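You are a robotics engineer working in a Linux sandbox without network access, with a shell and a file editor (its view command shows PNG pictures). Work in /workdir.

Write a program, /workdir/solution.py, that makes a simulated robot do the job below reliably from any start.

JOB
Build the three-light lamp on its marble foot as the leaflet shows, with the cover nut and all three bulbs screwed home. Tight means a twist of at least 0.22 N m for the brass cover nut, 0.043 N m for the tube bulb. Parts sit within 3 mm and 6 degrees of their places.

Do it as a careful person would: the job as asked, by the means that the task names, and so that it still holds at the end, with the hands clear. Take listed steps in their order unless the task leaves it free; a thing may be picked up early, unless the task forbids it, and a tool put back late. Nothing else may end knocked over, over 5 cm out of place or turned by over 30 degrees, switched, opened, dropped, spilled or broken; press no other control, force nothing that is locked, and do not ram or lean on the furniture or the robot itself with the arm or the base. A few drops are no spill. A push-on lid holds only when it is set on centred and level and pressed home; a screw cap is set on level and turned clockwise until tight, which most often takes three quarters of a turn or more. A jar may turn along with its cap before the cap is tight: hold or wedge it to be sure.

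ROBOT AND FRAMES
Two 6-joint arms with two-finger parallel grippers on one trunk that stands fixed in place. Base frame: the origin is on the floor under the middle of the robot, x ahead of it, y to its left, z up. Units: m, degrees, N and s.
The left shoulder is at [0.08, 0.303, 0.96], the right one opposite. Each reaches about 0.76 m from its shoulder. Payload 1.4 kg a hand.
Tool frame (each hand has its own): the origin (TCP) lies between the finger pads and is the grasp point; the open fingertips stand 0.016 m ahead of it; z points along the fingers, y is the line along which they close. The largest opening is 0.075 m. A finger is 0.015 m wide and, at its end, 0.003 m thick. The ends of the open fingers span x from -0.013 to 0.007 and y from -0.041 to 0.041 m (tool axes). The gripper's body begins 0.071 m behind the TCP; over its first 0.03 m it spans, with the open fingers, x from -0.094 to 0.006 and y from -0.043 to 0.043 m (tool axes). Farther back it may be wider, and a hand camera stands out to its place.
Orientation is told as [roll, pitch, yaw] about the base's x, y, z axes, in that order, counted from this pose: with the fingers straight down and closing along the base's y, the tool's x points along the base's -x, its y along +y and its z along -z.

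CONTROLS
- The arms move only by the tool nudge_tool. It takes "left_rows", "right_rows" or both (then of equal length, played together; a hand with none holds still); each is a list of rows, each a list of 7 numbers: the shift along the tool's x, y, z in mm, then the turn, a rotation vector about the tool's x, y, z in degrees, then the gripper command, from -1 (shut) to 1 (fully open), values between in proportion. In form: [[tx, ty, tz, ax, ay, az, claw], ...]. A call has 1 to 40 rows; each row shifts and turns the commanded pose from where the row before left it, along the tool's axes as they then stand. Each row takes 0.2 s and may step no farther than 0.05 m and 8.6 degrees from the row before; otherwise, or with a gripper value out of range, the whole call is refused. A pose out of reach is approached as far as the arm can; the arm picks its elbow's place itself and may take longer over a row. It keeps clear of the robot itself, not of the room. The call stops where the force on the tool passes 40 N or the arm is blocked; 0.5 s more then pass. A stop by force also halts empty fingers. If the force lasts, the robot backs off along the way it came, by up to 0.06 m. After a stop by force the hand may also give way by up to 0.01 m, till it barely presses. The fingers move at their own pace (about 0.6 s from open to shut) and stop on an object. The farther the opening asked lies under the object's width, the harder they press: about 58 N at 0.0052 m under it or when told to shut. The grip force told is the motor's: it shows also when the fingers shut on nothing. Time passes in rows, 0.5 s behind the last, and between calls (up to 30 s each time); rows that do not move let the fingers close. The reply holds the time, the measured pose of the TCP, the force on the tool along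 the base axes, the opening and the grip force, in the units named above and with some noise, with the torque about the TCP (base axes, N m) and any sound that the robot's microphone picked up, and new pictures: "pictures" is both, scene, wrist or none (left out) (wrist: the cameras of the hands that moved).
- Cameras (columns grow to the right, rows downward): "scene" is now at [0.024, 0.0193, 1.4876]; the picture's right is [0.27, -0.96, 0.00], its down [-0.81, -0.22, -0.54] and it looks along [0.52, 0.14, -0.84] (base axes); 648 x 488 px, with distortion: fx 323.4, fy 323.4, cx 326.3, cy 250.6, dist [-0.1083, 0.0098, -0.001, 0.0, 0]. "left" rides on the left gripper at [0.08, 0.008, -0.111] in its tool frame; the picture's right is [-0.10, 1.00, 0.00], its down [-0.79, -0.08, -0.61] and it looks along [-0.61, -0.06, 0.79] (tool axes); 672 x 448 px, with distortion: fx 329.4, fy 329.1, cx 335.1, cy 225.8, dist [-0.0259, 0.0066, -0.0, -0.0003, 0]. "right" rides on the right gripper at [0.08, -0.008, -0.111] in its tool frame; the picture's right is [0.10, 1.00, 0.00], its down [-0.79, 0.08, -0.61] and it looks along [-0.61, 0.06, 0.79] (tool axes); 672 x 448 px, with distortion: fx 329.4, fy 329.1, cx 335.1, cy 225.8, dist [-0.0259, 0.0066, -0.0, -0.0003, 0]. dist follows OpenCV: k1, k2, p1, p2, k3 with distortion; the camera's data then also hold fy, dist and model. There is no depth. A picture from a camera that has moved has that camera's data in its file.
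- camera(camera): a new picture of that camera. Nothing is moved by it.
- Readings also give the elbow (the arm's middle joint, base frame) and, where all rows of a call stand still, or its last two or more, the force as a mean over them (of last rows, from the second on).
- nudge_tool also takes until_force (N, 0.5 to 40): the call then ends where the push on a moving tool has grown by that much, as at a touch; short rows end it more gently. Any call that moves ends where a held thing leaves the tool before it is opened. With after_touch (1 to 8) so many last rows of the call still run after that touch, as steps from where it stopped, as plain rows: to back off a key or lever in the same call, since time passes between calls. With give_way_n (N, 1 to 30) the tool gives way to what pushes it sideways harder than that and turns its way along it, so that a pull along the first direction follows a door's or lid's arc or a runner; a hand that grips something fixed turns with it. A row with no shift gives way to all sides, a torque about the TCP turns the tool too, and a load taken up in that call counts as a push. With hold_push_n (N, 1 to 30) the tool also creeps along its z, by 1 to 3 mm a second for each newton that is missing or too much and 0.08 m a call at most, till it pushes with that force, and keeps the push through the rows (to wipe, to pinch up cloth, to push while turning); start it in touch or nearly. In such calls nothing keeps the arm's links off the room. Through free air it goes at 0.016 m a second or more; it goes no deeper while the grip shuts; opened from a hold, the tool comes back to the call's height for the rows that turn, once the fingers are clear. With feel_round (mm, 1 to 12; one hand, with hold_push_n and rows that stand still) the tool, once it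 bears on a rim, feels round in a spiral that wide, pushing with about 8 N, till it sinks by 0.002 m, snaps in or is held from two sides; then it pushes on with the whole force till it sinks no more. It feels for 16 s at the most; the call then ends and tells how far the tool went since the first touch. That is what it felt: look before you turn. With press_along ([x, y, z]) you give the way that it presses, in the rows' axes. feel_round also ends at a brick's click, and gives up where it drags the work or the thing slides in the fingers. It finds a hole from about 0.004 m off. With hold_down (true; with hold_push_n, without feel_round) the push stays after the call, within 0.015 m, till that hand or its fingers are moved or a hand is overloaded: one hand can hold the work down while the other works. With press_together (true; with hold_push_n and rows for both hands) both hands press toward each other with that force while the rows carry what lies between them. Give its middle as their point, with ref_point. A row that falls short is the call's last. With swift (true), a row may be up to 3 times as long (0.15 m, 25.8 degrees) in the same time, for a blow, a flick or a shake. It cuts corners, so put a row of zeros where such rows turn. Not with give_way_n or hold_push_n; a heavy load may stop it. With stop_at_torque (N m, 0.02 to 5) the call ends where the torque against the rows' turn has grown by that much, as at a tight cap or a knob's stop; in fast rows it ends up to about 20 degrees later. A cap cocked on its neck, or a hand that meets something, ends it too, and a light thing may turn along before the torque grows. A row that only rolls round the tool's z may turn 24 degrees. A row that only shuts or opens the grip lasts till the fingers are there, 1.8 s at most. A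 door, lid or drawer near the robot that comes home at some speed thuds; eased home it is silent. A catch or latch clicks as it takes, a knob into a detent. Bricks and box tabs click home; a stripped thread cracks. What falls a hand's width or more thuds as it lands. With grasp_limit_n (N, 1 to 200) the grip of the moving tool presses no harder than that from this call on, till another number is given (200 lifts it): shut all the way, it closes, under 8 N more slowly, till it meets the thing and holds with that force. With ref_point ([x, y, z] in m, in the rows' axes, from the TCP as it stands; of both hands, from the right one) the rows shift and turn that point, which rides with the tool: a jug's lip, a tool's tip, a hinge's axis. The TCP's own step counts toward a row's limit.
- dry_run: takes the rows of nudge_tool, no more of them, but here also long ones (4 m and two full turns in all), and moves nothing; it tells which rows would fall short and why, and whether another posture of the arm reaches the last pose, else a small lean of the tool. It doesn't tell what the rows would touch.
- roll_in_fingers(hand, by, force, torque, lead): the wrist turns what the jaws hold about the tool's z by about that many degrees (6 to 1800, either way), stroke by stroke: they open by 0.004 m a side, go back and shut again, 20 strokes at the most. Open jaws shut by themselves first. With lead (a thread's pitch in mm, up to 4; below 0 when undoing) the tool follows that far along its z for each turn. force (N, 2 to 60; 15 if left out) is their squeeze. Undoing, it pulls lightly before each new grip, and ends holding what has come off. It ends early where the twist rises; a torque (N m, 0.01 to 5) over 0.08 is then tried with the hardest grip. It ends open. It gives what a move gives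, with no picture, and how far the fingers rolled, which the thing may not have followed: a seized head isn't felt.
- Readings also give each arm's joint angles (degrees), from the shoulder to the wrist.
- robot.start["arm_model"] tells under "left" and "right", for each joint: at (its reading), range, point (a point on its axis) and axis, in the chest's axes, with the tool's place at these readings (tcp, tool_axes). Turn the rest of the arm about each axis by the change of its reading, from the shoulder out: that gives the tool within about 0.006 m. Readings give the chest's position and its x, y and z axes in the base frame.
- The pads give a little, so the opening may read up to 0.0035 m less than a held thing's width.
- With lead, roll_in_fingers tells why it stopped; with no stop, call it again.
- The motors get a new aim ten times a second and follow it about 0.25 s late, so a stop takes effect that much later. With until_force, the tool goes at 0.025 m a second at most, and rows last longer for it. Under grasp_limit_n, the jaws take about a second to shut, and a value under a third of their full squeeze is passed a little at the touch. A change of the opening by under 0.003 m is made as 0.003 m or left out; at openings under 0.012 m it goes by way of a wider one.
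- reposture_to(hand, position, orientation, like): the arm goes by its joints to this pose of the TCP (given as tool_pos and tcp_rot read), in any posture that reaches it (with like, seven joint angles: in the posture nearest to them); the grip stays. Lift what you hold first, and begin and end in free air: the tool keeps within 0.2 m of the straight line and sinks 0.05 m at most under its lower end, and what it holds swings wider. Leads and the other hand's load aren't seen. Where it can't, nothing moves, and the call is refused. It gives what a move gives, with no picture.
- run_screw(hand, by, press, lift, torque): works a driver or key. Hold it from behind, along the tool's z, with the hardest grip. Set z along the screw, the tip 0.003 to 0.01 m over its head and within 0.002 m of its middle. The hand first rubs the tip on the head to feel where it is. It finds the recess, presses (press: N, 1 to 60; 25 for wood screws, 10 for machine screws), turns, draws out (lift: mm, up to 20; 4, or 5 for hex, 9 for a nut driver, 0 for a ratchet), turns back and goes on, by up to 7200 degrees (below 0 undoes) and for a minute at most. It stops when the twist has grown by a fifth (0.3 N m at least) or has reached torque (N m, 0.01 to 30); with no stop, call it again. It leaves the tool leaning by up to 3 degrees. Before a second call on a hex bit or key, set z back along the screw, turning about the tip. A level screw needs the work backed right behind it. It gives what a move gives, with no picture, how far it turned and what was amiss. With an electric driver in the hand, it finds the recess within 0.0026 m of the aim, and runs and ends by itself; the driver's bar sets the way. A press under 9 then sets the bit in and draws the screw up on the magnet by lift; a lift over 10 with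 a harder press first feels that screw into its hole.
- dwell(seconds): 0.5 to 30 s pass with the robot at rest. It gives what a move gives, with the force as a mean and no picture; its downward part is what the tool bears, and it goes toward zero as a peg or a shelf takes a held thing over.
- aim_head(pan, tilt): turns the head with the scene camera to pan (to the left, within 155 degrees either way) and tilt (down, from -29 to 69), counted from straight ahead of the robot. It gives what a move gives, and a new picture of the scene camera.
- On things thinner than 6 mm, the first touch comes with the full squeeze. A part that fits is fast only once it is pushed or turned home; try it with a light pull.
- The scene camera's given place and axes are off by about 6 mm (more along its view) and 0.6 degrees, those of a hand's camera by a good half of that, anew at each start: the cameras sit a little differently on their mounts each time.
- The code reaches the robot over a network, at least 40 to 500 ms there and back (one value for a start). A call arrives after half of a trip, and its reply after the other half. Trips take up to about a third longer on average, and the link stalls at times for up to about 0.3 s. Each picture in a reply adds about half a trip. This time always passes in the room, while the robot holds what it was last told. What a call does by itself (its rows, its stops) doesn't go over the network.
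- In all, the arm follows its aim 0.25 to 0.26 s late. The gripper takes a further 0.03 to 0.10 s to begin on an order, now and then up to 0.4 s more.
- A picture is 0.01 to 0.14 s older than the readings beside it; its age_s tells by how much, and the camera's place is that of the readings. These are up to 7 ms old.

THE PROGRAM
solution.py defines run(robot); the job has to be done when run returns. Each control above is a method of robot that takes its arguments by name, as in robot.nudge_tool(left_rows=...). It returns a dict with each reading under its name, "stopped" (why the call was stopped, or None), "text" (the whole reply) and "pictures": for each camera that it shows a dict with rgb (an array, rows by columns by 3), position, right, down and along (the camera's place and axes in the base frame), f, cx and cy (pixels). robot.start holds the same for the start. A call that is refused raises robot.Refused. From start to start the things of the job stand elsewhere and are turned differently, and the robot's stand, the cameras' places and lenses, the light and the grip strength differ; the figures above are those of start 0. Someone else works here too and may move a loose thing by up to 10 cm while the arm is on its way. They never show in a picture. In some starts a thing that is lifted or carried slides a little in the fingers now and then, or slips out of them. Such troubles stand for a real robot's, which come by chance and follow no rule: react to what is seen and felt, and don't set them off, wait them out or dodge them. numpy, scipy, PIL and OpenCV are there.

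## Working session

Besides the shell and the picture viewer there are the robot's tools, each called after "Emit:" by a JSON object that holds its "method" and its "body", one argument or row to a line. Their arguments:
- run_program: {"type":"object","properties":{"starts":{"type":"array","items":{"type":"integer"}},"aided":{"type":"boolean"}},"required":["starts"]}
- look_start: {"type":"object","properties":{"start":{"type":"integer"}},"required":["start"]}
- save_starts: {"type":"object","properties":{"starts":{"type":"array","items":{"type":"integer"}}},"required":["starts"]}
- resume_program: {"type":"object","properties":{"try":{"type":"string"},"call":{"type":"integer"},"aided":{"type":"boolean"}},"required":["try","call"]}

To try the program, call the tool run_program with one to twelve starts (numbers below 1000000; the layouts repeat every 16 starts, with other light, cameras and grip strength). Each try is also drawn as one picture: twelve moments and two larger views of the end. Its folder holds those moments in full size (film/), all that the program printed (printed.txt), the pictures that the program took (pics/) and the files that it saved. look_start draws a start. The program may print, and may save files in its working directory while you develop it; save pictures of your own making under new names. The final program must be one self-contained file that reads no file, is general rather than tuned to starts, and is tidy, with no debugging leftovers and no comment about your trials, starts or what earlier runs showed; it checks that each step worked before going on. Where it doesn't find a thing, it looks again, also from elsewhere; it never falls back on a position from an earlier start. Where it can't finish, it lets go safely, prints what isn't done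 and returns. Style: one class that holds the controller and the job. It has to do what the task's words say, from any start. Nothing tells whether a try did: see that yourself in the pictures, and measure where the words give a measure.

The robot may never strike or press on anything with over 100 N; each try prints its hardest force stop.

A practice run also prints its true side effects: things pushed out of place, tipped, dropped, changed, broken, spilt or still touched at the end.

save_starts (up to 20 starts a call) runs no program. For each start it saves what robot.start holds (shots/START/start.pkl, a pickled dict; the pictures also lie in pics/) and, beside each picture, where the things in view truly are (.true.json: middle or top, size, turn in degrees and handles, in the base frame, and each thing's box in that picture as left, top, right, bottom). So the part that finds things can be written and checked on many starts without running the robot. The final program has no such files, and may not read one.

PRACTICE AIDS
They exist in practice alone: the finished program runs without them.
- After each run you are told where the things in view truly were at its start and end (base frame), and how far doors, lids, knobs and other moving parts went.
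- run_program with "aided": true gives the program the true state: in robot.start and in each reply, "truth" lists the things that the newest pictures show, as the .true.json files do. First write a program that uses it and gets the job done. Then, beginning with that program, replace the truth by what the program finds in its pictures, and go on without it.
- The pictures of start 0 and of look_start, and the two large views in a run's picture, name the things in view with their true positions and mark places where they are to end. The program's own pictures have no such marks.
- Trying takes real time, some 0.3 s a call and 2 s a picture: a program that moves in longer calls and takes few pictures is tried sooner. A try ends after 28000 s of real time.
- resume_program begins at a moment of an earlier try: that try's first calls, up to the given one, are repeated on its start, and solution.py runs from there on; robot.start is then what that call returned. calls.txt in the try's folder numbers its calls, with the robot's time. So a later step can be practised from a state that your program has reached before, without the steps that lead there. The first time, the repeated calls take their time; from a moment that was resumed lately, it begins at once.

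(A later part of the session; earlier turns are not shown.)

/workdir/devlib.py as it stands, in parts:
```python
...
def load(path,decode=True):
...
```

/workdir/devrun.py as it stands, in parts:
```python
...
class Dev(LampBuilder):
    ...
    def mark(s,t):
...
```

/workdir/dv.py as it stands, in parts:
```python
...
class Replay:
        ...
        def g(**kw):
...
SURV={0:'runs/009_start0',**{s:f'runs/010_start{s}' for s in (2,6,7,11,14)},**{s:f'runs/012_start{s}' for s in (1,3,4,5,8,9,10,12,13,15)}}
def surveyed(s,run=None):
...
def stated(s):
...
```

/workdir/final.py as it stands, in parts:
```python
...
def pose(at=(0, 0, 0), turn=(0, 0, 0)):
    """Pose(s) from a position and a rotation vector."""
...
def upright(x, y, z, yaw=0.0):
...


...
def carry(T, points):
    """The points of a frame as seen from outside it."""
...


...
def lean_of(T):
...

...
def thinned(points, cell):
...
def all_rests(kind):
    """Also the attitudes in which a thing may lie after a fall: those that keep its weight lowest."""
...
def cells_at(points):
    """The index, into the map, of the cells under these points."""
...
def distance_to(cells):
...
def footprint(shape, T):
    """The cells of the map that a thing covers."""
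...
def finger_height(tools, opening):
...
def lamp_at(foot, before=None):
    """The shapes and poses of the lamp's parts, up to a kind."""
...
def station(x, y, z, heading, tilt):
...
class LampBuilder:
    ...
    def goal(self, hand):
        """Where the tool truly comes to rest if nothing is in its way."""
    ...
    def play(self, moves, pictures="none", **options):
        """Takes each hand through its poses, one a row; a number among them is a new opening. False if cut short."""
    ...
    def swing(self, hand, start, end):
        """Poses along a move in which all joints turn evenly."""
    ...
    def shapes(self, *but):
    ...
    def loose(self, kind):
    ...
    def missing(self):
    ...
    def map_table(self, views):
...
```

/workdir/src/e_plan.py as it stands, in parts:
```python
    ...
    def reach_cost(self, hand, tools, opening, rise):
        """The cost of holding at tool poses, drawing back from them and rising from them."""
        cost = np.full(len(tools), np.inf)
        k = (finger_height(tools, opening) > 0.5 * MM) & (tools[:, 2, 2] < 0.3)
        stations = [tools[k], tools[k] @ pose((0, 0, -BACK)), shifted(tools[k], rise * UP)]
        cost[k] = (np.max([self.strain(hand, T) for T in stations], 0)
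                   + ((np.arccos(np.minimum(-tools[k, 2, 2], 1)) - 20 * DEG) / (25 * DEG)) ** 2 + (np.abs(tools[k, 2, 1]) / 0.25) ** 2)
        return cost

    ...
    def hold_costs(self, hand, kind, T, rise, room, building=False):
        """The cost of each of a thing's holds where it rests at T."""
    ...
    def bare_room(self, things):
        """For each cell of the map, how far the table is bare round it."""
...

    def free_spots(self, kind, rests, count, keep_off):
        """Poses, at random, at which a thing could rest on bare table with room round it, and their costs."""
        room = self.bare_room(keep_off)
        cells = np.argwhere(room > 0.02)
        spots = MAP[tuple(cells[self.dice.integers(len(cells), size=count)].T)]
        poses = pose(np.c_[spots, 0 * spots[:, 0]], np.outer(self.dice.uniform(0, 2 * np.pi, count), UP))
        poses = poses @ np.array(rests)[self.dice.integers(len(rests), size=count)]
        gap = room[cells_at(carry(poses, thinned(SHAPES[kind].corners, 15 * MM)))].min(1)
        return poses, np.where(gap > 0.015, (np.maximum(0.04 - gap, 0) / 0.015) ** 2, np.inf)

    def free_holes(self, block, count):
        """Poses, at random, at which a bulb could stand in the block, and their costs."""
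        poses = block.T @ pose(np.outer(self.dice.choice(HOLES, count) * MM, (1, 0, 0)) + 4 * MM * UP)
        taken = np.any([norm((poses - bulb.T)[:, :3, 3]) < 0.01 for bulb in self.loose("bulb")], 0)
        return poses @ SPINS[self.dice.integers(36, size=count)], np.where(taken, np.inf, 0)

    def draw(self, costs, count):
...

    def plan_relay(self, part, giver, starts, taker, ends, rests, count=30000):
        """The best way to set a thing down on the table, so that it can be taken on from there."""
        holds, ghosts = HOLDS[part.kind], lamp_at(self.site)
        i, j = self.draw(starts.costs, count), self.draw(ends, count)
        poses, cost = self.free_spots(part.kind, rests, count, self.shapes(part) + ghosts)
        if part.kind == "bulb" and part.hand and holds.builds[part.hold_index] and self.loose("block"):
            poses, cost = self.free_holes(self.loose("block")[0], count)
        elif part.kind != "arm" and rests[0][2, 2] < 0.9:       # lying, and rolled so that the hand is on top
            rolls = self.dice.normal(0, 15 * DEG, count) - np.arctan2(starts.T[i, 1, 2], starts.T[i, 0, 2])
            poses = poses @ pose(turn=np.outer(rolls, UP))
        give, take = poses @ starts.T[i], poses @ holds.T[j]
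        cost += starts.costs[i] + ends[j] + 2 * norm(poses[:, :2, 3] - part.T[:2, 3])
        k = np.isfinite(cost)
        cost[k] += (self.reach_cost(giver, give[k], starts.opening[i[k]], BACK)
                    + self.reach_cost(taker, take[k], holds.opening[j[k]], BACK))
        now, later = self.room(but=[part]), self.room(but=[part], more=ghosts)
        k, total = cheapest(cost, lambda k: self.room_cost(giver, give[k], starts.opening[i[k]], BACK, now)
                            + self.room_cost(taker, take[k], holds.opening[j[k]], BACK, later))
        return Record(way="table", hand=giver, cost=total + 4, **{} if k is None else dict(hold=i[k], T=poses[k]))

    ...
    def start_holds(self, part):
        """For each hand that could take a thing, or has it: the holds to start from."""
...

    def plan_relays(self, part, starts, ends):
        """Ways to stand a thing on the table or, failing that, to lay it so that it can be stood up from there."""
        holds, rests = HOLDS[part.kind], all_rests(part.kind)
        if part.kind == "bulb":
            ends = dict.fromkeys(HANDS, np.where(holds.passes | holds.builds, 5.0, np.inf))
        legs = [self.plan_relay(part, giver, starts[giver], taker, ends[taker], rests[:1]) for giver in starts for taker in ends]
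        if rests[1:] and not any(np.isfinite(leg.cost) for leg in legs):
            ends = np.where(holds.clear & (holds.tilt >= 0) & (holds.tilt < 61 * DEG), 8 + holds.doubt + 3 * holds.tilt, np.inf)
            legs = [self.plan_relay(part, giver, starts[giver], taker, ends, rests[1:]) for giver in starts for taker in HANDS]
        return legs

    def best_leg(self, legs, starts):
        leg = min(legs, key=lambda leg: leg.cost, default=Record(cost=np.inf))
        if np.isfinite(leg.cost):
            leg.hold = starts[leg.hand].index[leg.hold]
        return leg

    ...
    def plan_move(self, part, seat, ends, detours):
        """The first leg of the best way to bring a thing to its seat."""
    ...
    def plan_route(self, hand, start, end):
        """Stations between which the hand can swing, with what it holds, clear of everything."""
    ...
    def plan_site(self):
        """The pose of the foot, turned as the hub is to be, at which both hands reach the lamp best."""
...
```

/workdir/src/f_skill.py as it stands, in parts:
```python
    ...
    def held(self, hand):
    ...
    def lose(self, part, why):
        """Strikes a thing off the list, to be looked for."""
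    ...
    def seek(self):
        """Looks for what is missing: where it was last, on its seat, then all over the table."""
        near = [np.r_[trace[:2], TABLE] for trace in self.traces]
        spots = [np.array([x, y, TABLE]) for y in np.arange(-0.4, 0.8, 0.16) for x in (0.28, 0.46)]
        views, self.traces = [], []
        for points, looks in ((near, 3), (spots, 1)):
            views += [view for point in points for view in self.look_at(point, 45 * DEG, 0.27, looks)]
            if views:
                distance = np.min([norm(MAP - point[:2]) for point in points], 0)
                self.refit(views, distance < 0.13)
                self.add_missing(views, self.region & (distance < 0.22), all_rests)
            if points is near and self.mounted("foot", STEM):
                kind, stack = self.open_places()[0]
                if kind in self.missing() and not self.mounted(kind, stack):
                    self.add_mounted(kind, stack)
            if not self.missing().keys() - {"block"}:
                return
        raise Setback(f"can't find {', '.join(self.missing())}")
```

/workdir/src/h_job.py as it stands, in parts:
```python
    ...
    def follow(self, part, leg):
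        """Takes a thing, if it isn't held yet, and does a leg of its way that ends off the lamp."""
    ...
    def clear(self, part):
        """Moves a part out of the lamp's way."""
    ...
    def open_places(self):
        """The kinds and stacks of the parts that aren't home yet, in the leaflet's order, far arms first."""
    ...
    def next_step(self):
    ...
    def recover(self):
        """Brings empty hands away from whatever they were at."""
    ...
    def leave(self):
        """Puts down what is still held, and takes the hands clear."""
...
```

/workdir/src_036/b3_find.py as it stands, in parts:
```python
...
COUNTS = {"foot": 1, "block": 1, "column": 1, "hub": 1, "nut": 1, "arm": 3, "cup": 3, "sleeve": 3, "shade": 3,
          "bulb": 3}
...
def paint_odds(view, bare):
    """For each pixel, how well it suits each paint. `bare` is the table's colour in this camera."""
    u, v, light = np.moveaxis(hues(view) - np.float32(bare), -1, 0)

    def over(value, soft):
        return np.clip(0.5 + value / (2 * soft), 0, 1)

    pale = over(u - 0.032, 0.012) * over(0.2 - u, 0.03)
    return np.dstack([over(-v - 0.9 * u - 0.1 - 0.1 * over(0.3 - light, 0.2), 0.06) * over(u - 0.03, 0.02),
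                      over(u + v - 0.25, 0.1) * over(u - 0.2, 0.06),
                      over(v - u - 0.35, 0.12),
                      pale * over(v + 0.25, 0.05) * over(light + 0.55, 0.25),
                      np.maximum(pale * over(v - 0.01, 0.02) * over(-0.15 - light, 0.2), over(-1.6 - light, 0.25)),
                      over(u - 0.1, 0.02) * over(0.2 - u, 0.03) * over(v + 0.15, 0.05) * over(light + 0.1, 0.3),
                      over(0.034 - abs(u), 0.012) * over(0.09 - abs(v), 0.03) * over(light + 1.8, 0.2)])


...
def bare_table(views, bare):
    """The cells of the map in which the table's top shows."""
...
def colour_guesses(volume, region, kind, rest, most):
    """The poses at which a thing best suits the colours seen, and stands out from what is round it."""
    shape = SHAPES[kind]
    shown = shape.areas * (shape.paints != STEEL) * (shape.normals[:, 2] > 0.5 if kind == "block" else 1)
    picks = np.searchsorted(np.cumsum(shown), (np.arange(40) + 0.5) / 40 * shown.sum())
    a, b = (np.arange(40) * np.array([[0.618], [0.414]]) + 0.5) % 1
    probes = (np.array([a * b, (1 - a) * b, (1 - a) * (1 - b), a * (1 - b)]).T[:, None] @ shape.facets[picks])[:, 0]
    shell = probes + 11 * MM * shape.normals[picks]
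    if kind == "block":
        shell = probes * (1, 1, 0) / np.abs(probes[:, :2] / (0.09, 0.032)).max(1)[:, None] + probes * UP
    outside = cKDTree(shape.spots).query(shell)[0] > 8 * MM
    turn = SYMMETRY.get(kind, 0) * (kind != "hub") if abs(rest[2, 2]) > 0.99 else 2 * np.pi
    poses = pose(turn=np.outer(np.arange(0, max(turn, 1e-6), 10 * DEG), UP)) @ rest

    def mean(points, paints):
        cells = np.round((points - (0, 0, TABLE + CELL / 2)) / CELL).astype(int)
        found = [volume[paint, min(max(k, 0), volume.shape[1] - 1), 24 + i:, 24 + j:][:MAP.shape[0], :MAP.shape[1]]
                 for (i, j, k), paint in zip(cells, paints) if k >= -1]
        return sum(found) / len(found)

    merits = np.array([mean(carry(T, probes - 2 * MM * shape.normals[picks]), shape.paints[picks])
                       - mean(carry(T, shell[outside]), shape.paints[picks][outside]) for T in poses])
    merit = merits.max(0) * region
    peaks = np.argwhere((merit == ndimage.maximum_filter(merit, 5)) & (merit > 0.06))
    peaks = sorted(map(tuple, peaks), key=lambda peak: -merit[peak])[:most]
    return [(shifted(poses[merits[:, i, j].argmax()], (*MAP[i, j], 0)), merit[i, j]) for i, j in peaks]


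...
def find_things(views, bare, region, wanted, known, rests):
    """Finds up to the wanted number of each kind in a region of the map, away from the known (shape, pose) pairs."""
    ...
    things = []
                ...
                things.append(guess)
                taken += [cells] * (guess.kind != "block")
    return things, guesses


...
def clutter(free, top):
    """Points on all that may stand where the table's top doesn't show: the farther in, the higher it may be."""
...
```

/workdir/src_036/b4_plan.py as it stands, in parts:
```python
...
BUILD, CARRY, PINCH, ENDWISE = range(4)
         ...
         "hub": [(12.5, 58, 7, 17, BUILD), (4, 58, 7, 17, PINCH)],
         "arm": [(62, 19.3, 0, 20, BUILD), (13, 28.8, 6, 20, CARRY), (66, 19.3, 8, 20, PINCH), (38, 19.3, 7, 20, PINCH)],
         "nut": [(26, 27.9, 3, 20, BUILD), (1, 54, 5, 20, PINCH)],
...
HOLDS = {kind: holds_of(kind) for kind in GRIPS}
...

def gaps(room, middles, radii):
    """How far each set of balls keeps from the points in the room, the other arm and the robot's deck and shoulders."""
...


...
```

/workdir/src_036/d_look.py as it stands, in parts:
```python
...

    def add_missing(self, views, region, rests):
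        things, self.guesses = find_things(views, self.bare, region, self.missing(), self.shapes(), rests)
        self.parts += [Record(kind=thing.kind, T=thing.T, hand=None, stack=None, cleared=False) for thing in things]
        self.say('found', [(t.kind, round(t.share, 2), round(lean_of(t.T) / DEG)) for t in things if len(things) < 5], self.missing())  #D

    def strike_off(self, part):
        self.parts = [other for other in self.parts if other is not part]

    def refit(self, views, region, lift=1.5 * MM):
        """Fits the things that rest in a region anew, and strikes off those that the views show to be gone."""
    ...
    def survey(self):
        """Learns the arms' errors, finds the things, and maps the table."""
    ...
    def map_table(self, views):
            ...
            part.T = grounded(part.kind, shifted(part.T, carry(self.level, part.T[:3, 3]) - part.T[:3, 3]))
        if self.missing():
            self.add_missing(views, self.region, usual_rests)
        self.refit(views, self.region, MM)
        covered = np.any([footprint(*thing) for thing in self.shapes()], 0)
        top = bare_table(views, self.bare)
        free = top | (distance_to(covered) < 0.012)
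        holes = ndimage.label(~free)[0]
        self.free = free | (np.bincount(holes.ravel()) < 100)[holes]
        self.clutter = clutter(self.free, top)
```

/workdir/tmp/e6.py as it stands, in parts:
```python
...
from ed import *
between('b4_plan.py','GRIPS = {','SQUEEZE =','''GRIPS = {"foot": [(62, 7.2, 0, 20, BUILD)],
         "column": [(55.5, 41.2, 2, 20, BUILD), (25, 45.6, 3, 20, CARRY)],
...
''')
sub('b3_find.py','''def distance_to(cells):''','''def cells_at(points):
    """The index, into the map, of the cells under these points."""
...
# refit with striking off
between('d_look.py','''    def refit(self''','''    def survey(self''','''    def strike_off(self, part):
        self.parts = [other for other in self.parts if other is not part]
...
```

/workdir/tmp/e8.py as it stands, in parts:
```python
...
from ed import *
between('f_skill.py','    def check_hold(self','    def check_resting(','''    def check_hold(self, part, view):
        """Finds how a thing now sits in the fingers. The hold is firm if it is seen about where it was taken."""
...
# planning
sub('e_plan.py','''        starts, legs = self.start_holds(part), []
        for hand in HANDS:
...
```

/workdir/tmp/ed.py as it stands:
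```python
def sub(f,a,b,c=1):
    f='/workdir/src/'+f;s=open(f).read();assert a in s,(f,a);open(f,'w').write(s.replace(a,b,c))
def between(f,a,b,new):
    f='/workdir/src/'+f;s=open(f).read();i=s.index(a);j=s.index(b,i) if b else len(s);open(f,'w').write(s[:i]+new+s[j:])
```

```bash
cd /workdir && cat > tmp/f2.py <<'E'
import sys;sys.path.insert(0,'/workdir/tmp')
from sim import *
import copy,os
def state(n,kind):
    f=f'/workdir/tmp/st_{n}_{kind}.pkl'
    b=stated(n);b.__class__=Sim;b.robot=Replay;b.log=[];b.at={h:station(*SURVEY[h][-1]) for h in HANDS}
    if os.path.exists(f): b.__dict__.update(pickle.load(open(f,'rb')));return b
    b.site=b.plan_site()
    with contextlib.redirect_stdout(io.StringIO()):
        while b.open_places()[0][0]!=kind:
            try: b.next_step()
            except Setback: b.setbacks+=1;b.recover()
    b.setbacks=0;pickle.dump({k:v for k,v in b.__dict__.items() if k!='robot'},open(f,'wb'))
    return b
if __name__=='__main__':
  kind=sys.argv[2];b0=state(int(sys.argv[1]),kind);rng=np.random.default_rng(1);H=HOLDS[kind]
  print('site',b0.site[:2,3],'clear by grip',H.clear.reshape(len(GRIPS[kind]),-1).sum(1))
  for rest in all_rests(kind)[1:3 if kind=='arm' else 2]:
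    for t in range(int(sys.argv[3])):
        b=copy.deepcopy(b0);ps=b.loose(kind);p=ps[0];b.parts=[q for q in b.parts if not any(q is x for x in ps[1:])]
        room=np.minimum(distance_to(~b.free),distance_to(np.any([footprint(*th) for th in b.shapes(p)],0)))
        cells=np.argwhere((room>SHAPES[kind].radius+.005)&(MAP[...,0]<.55)&(MAP[...,1]>-.4)&(MAP[...,1]<.55));xy=MAP[tuple(cells[rng.integers(len(cells))])]
        yaw=rng.uniform(0,6.28);p.T=upright(*xy,0,yaw)@rest;tools=p.T@H.T;R=b.room(but=[p]);out=[]
        for h in HANDS:
            fh=(finger_height(tools,H.opening)>.5*MM)&(tools[:,2,2]<.3)&H.clear
            rc=b.reach_cost(h,tools,H.opening,BACK)+H.doubt;ok=(rc<12)&H.clear;c=b.hold_costs(h,kind,p.T,BACK,R);k=np.isfinite(c)
            out.append(f'{h[0]} height {fh.sum()} reach {ok.sum()} room {k.sum()} '+(f'best {c.min():.1f} tilts {sorted(set(np.round(H.tilt[k]/DEG).astype(int).tolist()))}' if k.any() else ''))
        print(xy.round(2),round(yaw/DEG),' | '.join(out))
E
python tmp/f2.py 1 arm 4 | cut -c1-260; python tmp/f2.py 2 shade 8 | cut -c1-260
```

```text
site [0.38 0.04] clear by grip [694 351 721 551]
[ 0.34 -0.19] 342 l height 50 reach 0 room 0  | r height 50 reach 12 room 11 best 2.2 tilts [75, 90, 105]
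[ 0.34 -0.13] 52 l height 50 reach 23 room 6 best 2.4 tilts [-105, -90, 90, 105] | r height 50 reach 10 room 6 best 2.2 tilts [90, 105]
[ 0.4 -0.1] 112 l height 50 reach 8 room 4 best 2.5 tilts [-90, -60] | r height 50 reach 20 room 10 best 2.2 tilts [-105, -90, 90, 105]
[ 0.44 -0.16] 152 l height 50 reach 10 room 2 best 3.6 tilts [-60] | r height 50 reach 13 room 6 best 2.2 tilts [-105, -90, -60]
[ 0.3  -0.09] 147 l height 50 reach 9 room 2 best 2.3 tilts [-105, -90] | r height 50 reach 24 room 10 best 2.2 tilts [-105, -90, 90, 105]
[ 0.41 -0.16] 198 l height 50 reach 9 room 6 best 2.4 tilts [-60, 60, 75, 90] | r height 50 reach 8 room 6 best 2.2 tilts [-105, -90, -60]
[ 0.27 -0.11] 271 l height 50 reach 5 room 5 best 2.3 tilts [90, 105] | r height 50 reach 17 room 12 best 2.3 tilts [-105, -90, -60, 60, 75]
[ 0.26 -0.1 ] 194 l height 50 reach 24 room 0  | r height 50 reach 10 room 0 
site [0.36 0.02] clear by grip [648]
[ 0.45 -0.12] 342 l height 76 reach 0 room 0  | r height 76 reach 12 room 6 best 0.9 tilts [90, 105]
[0.45 0.33] 52 l height 76 reach 15 room 15 best 0.1 tilts [75, 90, 105, 120] | r height 76 reach 0 room 0 
[0.51 0.26] 112 l height 76 reach 34 room 24 best 0.2 tilts [-75, -60, 60, 75, 90, 105] | r height 76 reach 0 room 0 
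[0.54 0.43] 152 l height 76 reach 26 room 13 best 0.2 tilts [-75, -60] | r height 76 reach 0 room 0 
[0.41 0.34] 147 l height 76 reach 25 room 14 best 0.2 tilts [-75, -60, 75, 90] | r height 76 reach 0 room 0 
[0.51 0.36] 198 l height 76 reach 21 room 14 best 0.2 tilts [-75, -60] | r height 76 reach 0 room 0 
[0.37 0.41] 271 l height 76 reach 38 room 37 best 0.0 tilts [-75, -60, 60, 75, 90, 105, 120] | r height 76 reach 3 room 0 
[0.36 0.17] 194 l height 76 reach 27 room 0  | r height 76 reach 24 room 0 
```

```bash
cd /workdir && cat > tmp/e9.py <<'E'
import sys;sys.path.insert(0,'/workdir/tmp')
from ed import *
between('e_plan.py','    def free_spots(','    def free_holes(','''    def free_spots(self, kind, rest, count, keep_off):
        """Poses, at random, at which a thing could rest on bare table with room round it, and their costs."""
        room = self.bare_room(keep_off)
        cells = np.argwhere(room > 0.02)
        spots = MAP[tuple(cells[self.dice.integers(len(cells), size=count)].T)]
        poses = pose(np.c_[spots, 0 * spots[:, 0]], np.outer(self.dice.uniform(0, 2 * np.pi, count), UP)) @ rest
        gap = room[cells_at(carry(poses, thinned(SHAPES[kind].corners, 15 * MM)))].min(1)
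        return poses, np.where(gap > 0.015, (np.maximum(0.04 - gap, 0) / 0.015) ** 2, np.inf)

''')
between('e_plan.py','    def plan_relay(','        cost += starts.costs[i] + ends[j] + 2','''    def plan_relay(self, part, giver, starts, taker, ends, rest, count=30000):
        """The best way to set a thing down on the table, so that it can be taken on from there."""
        holds, ghosts = HOLDS[part.kind], lamp_at(self.site)
        if part.kind == "bulb" and part.hand and holds.builds[part.hold_index] and self.loose("block"):
            poses, cost = self.free_holes(self.loose("block")[0], count)
        else:
            poses, cost = self.free_spots(part.kind, rest, count, self.shapes(part) + ghosts)
        i, j = self.draw(starts.costs, count), self.draw(ends + 99 * ~from_above(poses[0] @ holds.T, holds.opening), count)
        take = poses @ holds.T[j]
        if part.kind != "arm" and poses[0, 2, 2] < 0.9:       # lying, and rolled so that the hand is on top
            rolls = self.dice.normal(0, 15 * DEG, count) - np.arctan2(starts.T[i, 1, 2], starts.T[i, 0, 2])
            poses = poses @ pose(turn=np.outer(rolls, UP))
        give = poses @ starts.T[i]
''')
between('e_plan.py','    def plan_relays(','    def best_leg(','''    def plan_relays(self, part, starts, ends):
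        """Ways to stand a thing on the table or, failing that, to lay it so that it can be stood up from there."""
        holds, (usual, *fallen) = HOLDS[part.kind], all_rests(part.kind)
        if part.kind == "bulb":
            ends = dict.fromkeys(HANDS, np.where(holds.passes | holds.builds, 5.0, np.inf))
        legs = [self.plan_relay(part, giver, starts[giver], taker, ends[taker], usual) for giver in starts for taker in ends]
        if not any(np.isfinite(leg.cost) for leg in legs):
            ends = np.where(holds.clear & from_above(usual @ holds.T, holds.opening) & (np.abs(holds.tilt - 30 * DEG) < 31 * DEG),
                            8 + holds.doubt, np.inf)
            legs = [self.plan_relay(part, giver, starts[giver], taker, ends, rest)
                    for giver in starts for taker in HANDS for rest in fallen if rest[2, 2] > -0.9]
        return legs

''')
sub('e_plan.py','k = (finger_height(tools, opening) > 0.5 * MM) & (tools[:, 2, 2] < 0.3)','k = from_above(tools, opening)')
sub('b4_plan.py','def gaps(room','''def from_above(tools, opening):
    """Which tool poses keep the fingers off the table, and don't point them up."""
    return (finger_height(tools, opening) > 0.5 * MM) & (tools[:, 2, 2] < 0.3)


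def gaps(room''')
sub('b4_plan.py','(66, 19.3, 8, 20, PINCH), (38, 19.3, 7, 20, PINCH)','(64, 19.3, 10, 14, PINCH), (38, 19.3, 8, 14, PINCH)')
E
python tmp/e9.py; cat > tmp/f3.py <<'E'
import sys;sys.path.insert(0,'/workdir/tmp')
from f2 import *
for kind in sys.argv[3:]:
  b0=state(int(sys.argv[1]),kind);rng=np.random.default_rng(2)
  for r,rest in list(enumerate(all_rests(kind)))[kind!='bulb':2 if kind=='shade' else 9]:
    out=[]
    for t in range(int(sys.argv[2])):
        b=copy.deepcopy(b0);b.log=[]
        ps=b.loose(kind);p=ps[0];b.parts=[q for q in b.parts if not any(q is x for x in ps[1:])]
        room=np.minimum(distance_to(~b.free),distance_to(np.any([footprint(*th) for th in b.shapes(p)],0)))
        cells=np.argwhere((room>SHAPES[kind].radius+.005)&(MAP[...,0]<.55)&(MAP[...,1]>-.4)&(MAP[...,1]<.55));xy=MAP[tuple(cells[rng.integers(len(cells))])]
        p.T=upright(*xy,0,rng.uniform(0,6.28))@rest;k=0;fails=0
        with contextlib.redirect_stdout(io.StringIO()):
            while p.stack is None and k<8:
                k+=1
                try: b.next_step()
                except Setback: b.setbacks+=1;b.recover();b.log.append('x')
        out.append(('' if p.stack is not None else 'FAIL %.2f,%.2f '%tuple(xy))+' '.join(l.split(':')[-1] for l in b.log))
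    print(kind,r,'lean',round(np.degrees(np.arccos(rest[2,2]))),' | '.join(out),flush=True)
E
(timeout 550 python tmp/f3.py 2 10 shade bulb > tmp/o1.txt 2>&1 &); timeout 550 python tmp/f3.py 1 6 arm | cut -c1-400; sleep 5; cat tmp/o1.txt | cut -c1-500
```

```text
arm 1 lean 96 tL13 dR1 | tR13 dR1 | tR18 tR12 dR1 | tR11 dR1 | tR18 tR12 dR1 | tR11 dR1
arm 2 lean 96 tL20 tR10 dR1 | tR19 tR10 dR1 | tR11 dR1 | tR19 tR11 dR1 | tR18 tR13 dR1 | tR11 dR1
shade 1 lean 106 FAIL 0.52,-0.02 x x x x x x x x | tR11 dR2 | tL14 dL1 | tL8 dL1 | aL14 dR1 | aR9 dL0 | tL13 dL1 | aL9 dR1 | tL8 dL1 | tL8 dL1
```

```bash
cd /workdir && cat tmp/o1.txt | tail -1 | cut -c1-400; cat > tmp/e10.py <<'E'
import sys;sys.path.insert(0,'/workdir/tmp')
from ed import *
sub('b3_find.py','''                      pale * over(v + 0.25, 0.05) * over(light + 0.55, 0.25),
''','''                      white,
''')
sub('b3_find.py','''    return np.dstack([over(-v - 0.9''','''    white = pale * over(v + 0.25, 0.05) * over(light + 0.55, 0.25)
    return np.dstack([over(-v - 0.9''')
sub('b3_find.py','''                      over(u - 0.1, 0.02) * over(0.2 - u, 0.03) * over(v + 0.15, 0.05) * over(light + 0.1, 0.3),
''','''                      white * over(light + 0.1, 0.3),
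''')
sub('b3_find.py','''    if kind == "block":
        shell = probes * (1, 1, 0) / np.abs(probes[:, :2] / (0.09, 0.032)).max(1)[:, None] + probes * UP
    outside = cKDTree(shape.spots).query(shell)[0] > 8 * MM
''','''    outside = (cKDTree(shape.spots).query(shell)[0] > 8 * MM) | (kind == "block")
    if kind == "block":     # its top stands out from the table round it, and from its holes
        shell = probes * (1, 1, 0) / np.abs(probes[:, :2] / (0.09, 0.032)).max(1)[:, None] + probes * UP
        shell[::2] = np.resize([(x, 0, 17) for x in HOLES], (20, 3)) * MM
''')
E
python tmp/e10.py; cat > tmp/d4.py <<'E'
"""block detection over all logged surveys"""
import sys;sys.path.insert(0,'/workdir')
from dv import *
import os
runs=[SURV[k] for k in range(16)]+[r[9:] for r in sorted(glob.glob('/workdir/runs/03[457]_*'))]
for run in (runs[int(sys.argv[1])::2] if sys.argv[1] in '01' else ['runs/'+a for a in sys.argv[1:]]):
    b,V,X=surveyed(0,run);t=time.time();sh=[];G=[]
    def say(*a):
        if a[0]=='refit': sh.append((round(a[2],2),a[1]))
        if a[0]=='found': G.append(([round(g.merit,2) for g in b.guesses if g.kind=='block'][:4],a[2]))
    b.say=say;b.map_table(V)
    print(run[5:],b.missing(),G,[s for s in sh if s[1]=='block'],min(sh[-20:]),flush=True)
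E
timeout 500 python tmp/d4.py 037_start70 037_start86 010_start6 012_start1 | cut -c1-300
```

```text
bulb 0 lean 90 aR7 dL0 | tL9 aL7 dR1 | aL7 dR1 | aL9 dR0 | tL9 aL8 dR0 | aL9 dR0 | aL8 dR0 | tL9 aL7 dR0 | aR6 dL0 | aL8 dR0
037_start70 {'bulb': 1} [([np.float32(0.15), np.float32(0.14), np.float32(0.22), np.float32(0.19)], {'block': 1, 'hub': 1, 'arm': 1, 'bulb': 2}), ([0.94, np.float32(0.57), np.float32(0.21), np.float32(0.57)], {'bulb': 1})] [(0.79, 'block')] (0.41, 'bulb')
037_start86 {'bulb': 1} [([np.float32(0.17), np.float32(0.14), np.float32(0.25), np.float32(0.22)], {'block': 1, 'hub': 1, 'arm': 1, 'bulb': 2}), ([0.92, np.float32(0.53), np.float32(0.55), np.float32(0.25)], {'bulb': 1})] [(0.77, 'block')] (0.4, 'bulb')
010_start6 {} [([np.float32(0.15), np.float32(0.75), np.float32(0.15), np.float32(0.28)], {'bulb': 2}), ([], {})] [(0.74, 'block'), (0.81, 'block')] (0.62, 'arm')
012_start1 {} [([0.99, np.float32(0.49), np.float32(0.17), np.float32(0.15)], {})] [(0.85, 'block'), (0.86, 'block')] (0.65, 'shade')
```

```bash
cd /workdir && cat > tmp/e11.py <<'E'
import sys;sys.path.insert(0,'/workdir/tmp')
from ed import *
between('d_look.py','    def add_missing(','    def strike_off(','''    def add_missing(self, views, region, rests):
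        """Finds what it can of the missing things. One find may lead to the next, as from the block to a bulb in it."""
        while self.missing() and (things := find_things(views, self.bare, region, self.missing(), self.shapes(), rests)):
            self.parts += [Record(kind=thing.kind, T=thing.T, hand=None, stack=None, cleared=False) for thing in things]
            self.say('found', [(t.kind, round(t.share, 2), round(lean_of(t.T) / DEG)) for t in things if len(things) < 5], self.missing())  #D

''')
sub('b3_find.py','''    return things, guesses''','''    find_things.guesses = guesses  #D
    return things''')
between('d_look.py','        if self.missing():\n            self.add_missing(views, self.region, usual_rests)\n        self.refit',None,'''        self.refit(views, self.region, MM)
        self.add_missing(views, self.region, usual_rests)
        self.top = self.free = bare_table(views, self.bare)
        self.map_clutter()

    def map_clutter(self):
        """What is neither bare table nor one of the job's things is taken for an obstacle."""
        free = self.free | (distance_to(np.any([footprint(*thing) for thing in self.shapes()], 0)) < 0.012)
        holes = ndimage.label(~free)[0]
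        self.free = free | (np.bincount(holes.ravel()) < 100)[holes]
        self.clutter = clutter(self.free, self.top)
''')
sub('f_skill.py','''                self.add_missing(views, self.region & (distance < 0.22), all_rests)
''','''                self.add_missing(views, self.region & (distance < 0.22), all_rests)
                self.map_clutter()
''')
E
python tmp/e11.py; sed -i "s/for g in b.guesses if/for g in find_things.guesses if/; s/round(g.merit,2) for/round(float(g.merit),2) for/" tmp/d4.py
cat > tmp/sol_drop.py <<'E'
"""practice: let parts fall on purpose, and see whether they are found and stood up again"""
import sys
sys.path.insert(0,'/workdir')
import devrun
from devrun import *
class Drop(Dev):
    _k0=None
    def travel(s,hand,end,opening=None,**o):
        if s._k0 is None or not s.held(hand): return Dev.travel(s,hand,end,opening,**o)
        k,s._k0,p=s._k0,None,s.held(hand);poses=[s.goal(hand)]
        for T in s.plan_route(hand,poses[0],end): poses+=s.swing(hand,poses[-1],T)
        k=min(k,len(poses)//2)
        s.play({hand:poses[1:k+1]+[min(p.width+.02,WIDE)]+poses[k+1:k+3]});s.opening[hand]=.03
        s.say('DROP',p.kind,k,p.T[:3,3]*100);s.lose(p,'let go')
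    def trial(s,p):
        kind=p.kind;s.setbacks=0;s.mark('trial '+kind);rest=[q for q in s.parts if q is not p and q.kind==kind]
        seat=s.seat(kind,0 if COUNTS[kind]==3 else STEM)
        try:
            st=s.start_holds(p)
            if not st: return 'skip'
            h=min(st,key=lambda h:st[h].costs.min());s.take(p,h,st[h].index[st[h].costs.argmin()])
            s._k0=0 if s.dice.random()<.5 else int(s.dice.integers(2,12))
            s.travel(h,station(.33,.05*SIDE[h],.96,-30*SIDE[h],20))
        except Setback as e: s.say('SETBACK',e);s.recover()
        log=['k']
        if s._k0 is not None: s._k0=None;log=['real']
        for _ in range(9):
            try:
                if s.traces or s.missing().keys()-{'block'}: s.mark('seek '+kind);s.seek();log.append('found');continue
                q=[q for q in s.parts if q.hand] or [q for q in s.parts if q.kind in SEATS and q.kind!='bulb' and q.T[2,2]<.95]
                if not q:
                    bad=[q.kind for q in s.parts if q.kind==kind and not any(q is r for r in rest) and not s.start_holds(q)]
                    return ('NOHOLD ' if bad else 'OK ')+' '.join(log)
                q=q[0];log.append(f'{q.kind}{round(lean_of(q.T)/DEG)}');s.mark('right '+q.kind)
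                ends={h:np.where(HOLDS[q.kind].builds&HOLDS[q.kind].clear,0,np.inf) for h in HANDS}
                leg=s.plan_move(q,seat,ends,True);log.append(getattr(leg,'way','-'))
                if leg.cost<np.inf and leg.way=='direct': s.clear(q)
                else: s.follow(q,leg)
            except (Setback,s.robot.Refused) as e:
                s.say('SETBACK',e);log.append(f'<{e}>');s.setbacks+=1;s.recover()
                if s.setbacks>=3-("find" in str(e)): break
        s.leave();s.traces=[]
        for q in [q for q in s.parts if q.kind in SEATS and q.kind!='bulb' and q.T[2,2]<.95]: s.strike_off(q);s.clutter=np.vstack([s.clutter,carry(q.T,SHAPES[q.kind].skin)])
        for k,c in s.missing().items(): COUNTS[k]-=c
        return 'FAIL '+' '.join(log)
def run(robot):
    b=Drop(robot)
    try:
        b.survey();b.dice=np.random.default_rng(int(abs(robot.start['left_tool_pos'][0])*1e4));b.site=b.plan_site();b.site[:3,3]=b.loose('foot')[0].T[:3,3]
        f=b.loose('foot')[0];f.stack,f.perch,f.tight=STEM,np.eye(4),True;b.add_mounted=lambda *a:None
        kinds=['arm','shade','column','hub','nut','sleeve','bulb','cup','arm','shade','sleeve','bulb','arm','shade']
        b.__dict__.pop('add_mounted');Drop.add_mounted=lambda *a:None
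        for kind in kinds:
            if (ps:=b.loose(kind)) and b.reply['clock']<1500: b.say('RESULT',kind,b.trial(ps[b.dice.integers(len(ps))]))
    except Exception:
        b.say(traceback.format_exc());print('CRASH',traceback.format_exc()[-600:])
E
cp tmp/sol_drop.py solution.py; timeout 500 python tmp/d4.py 037_start70 012_start8 | cut -c1-300
```

```text
037_start70 {} [([0.15, 0.14, 0.22, 0.19], {'block': 1, 'hub': 1, 'arm': 1, 'bulb': 2}), ([0.94, 0.57, 0.21, 0.57], {'bulb': 1}), ([], {})] [] (0.41, 'bulb')
012_start8 {} [([0.89, 0.71, 0.15, 0.15], {}), ([], {})] [(0.82, 'block'), (0.83, 'block')] (0.4, 'bulb')
```

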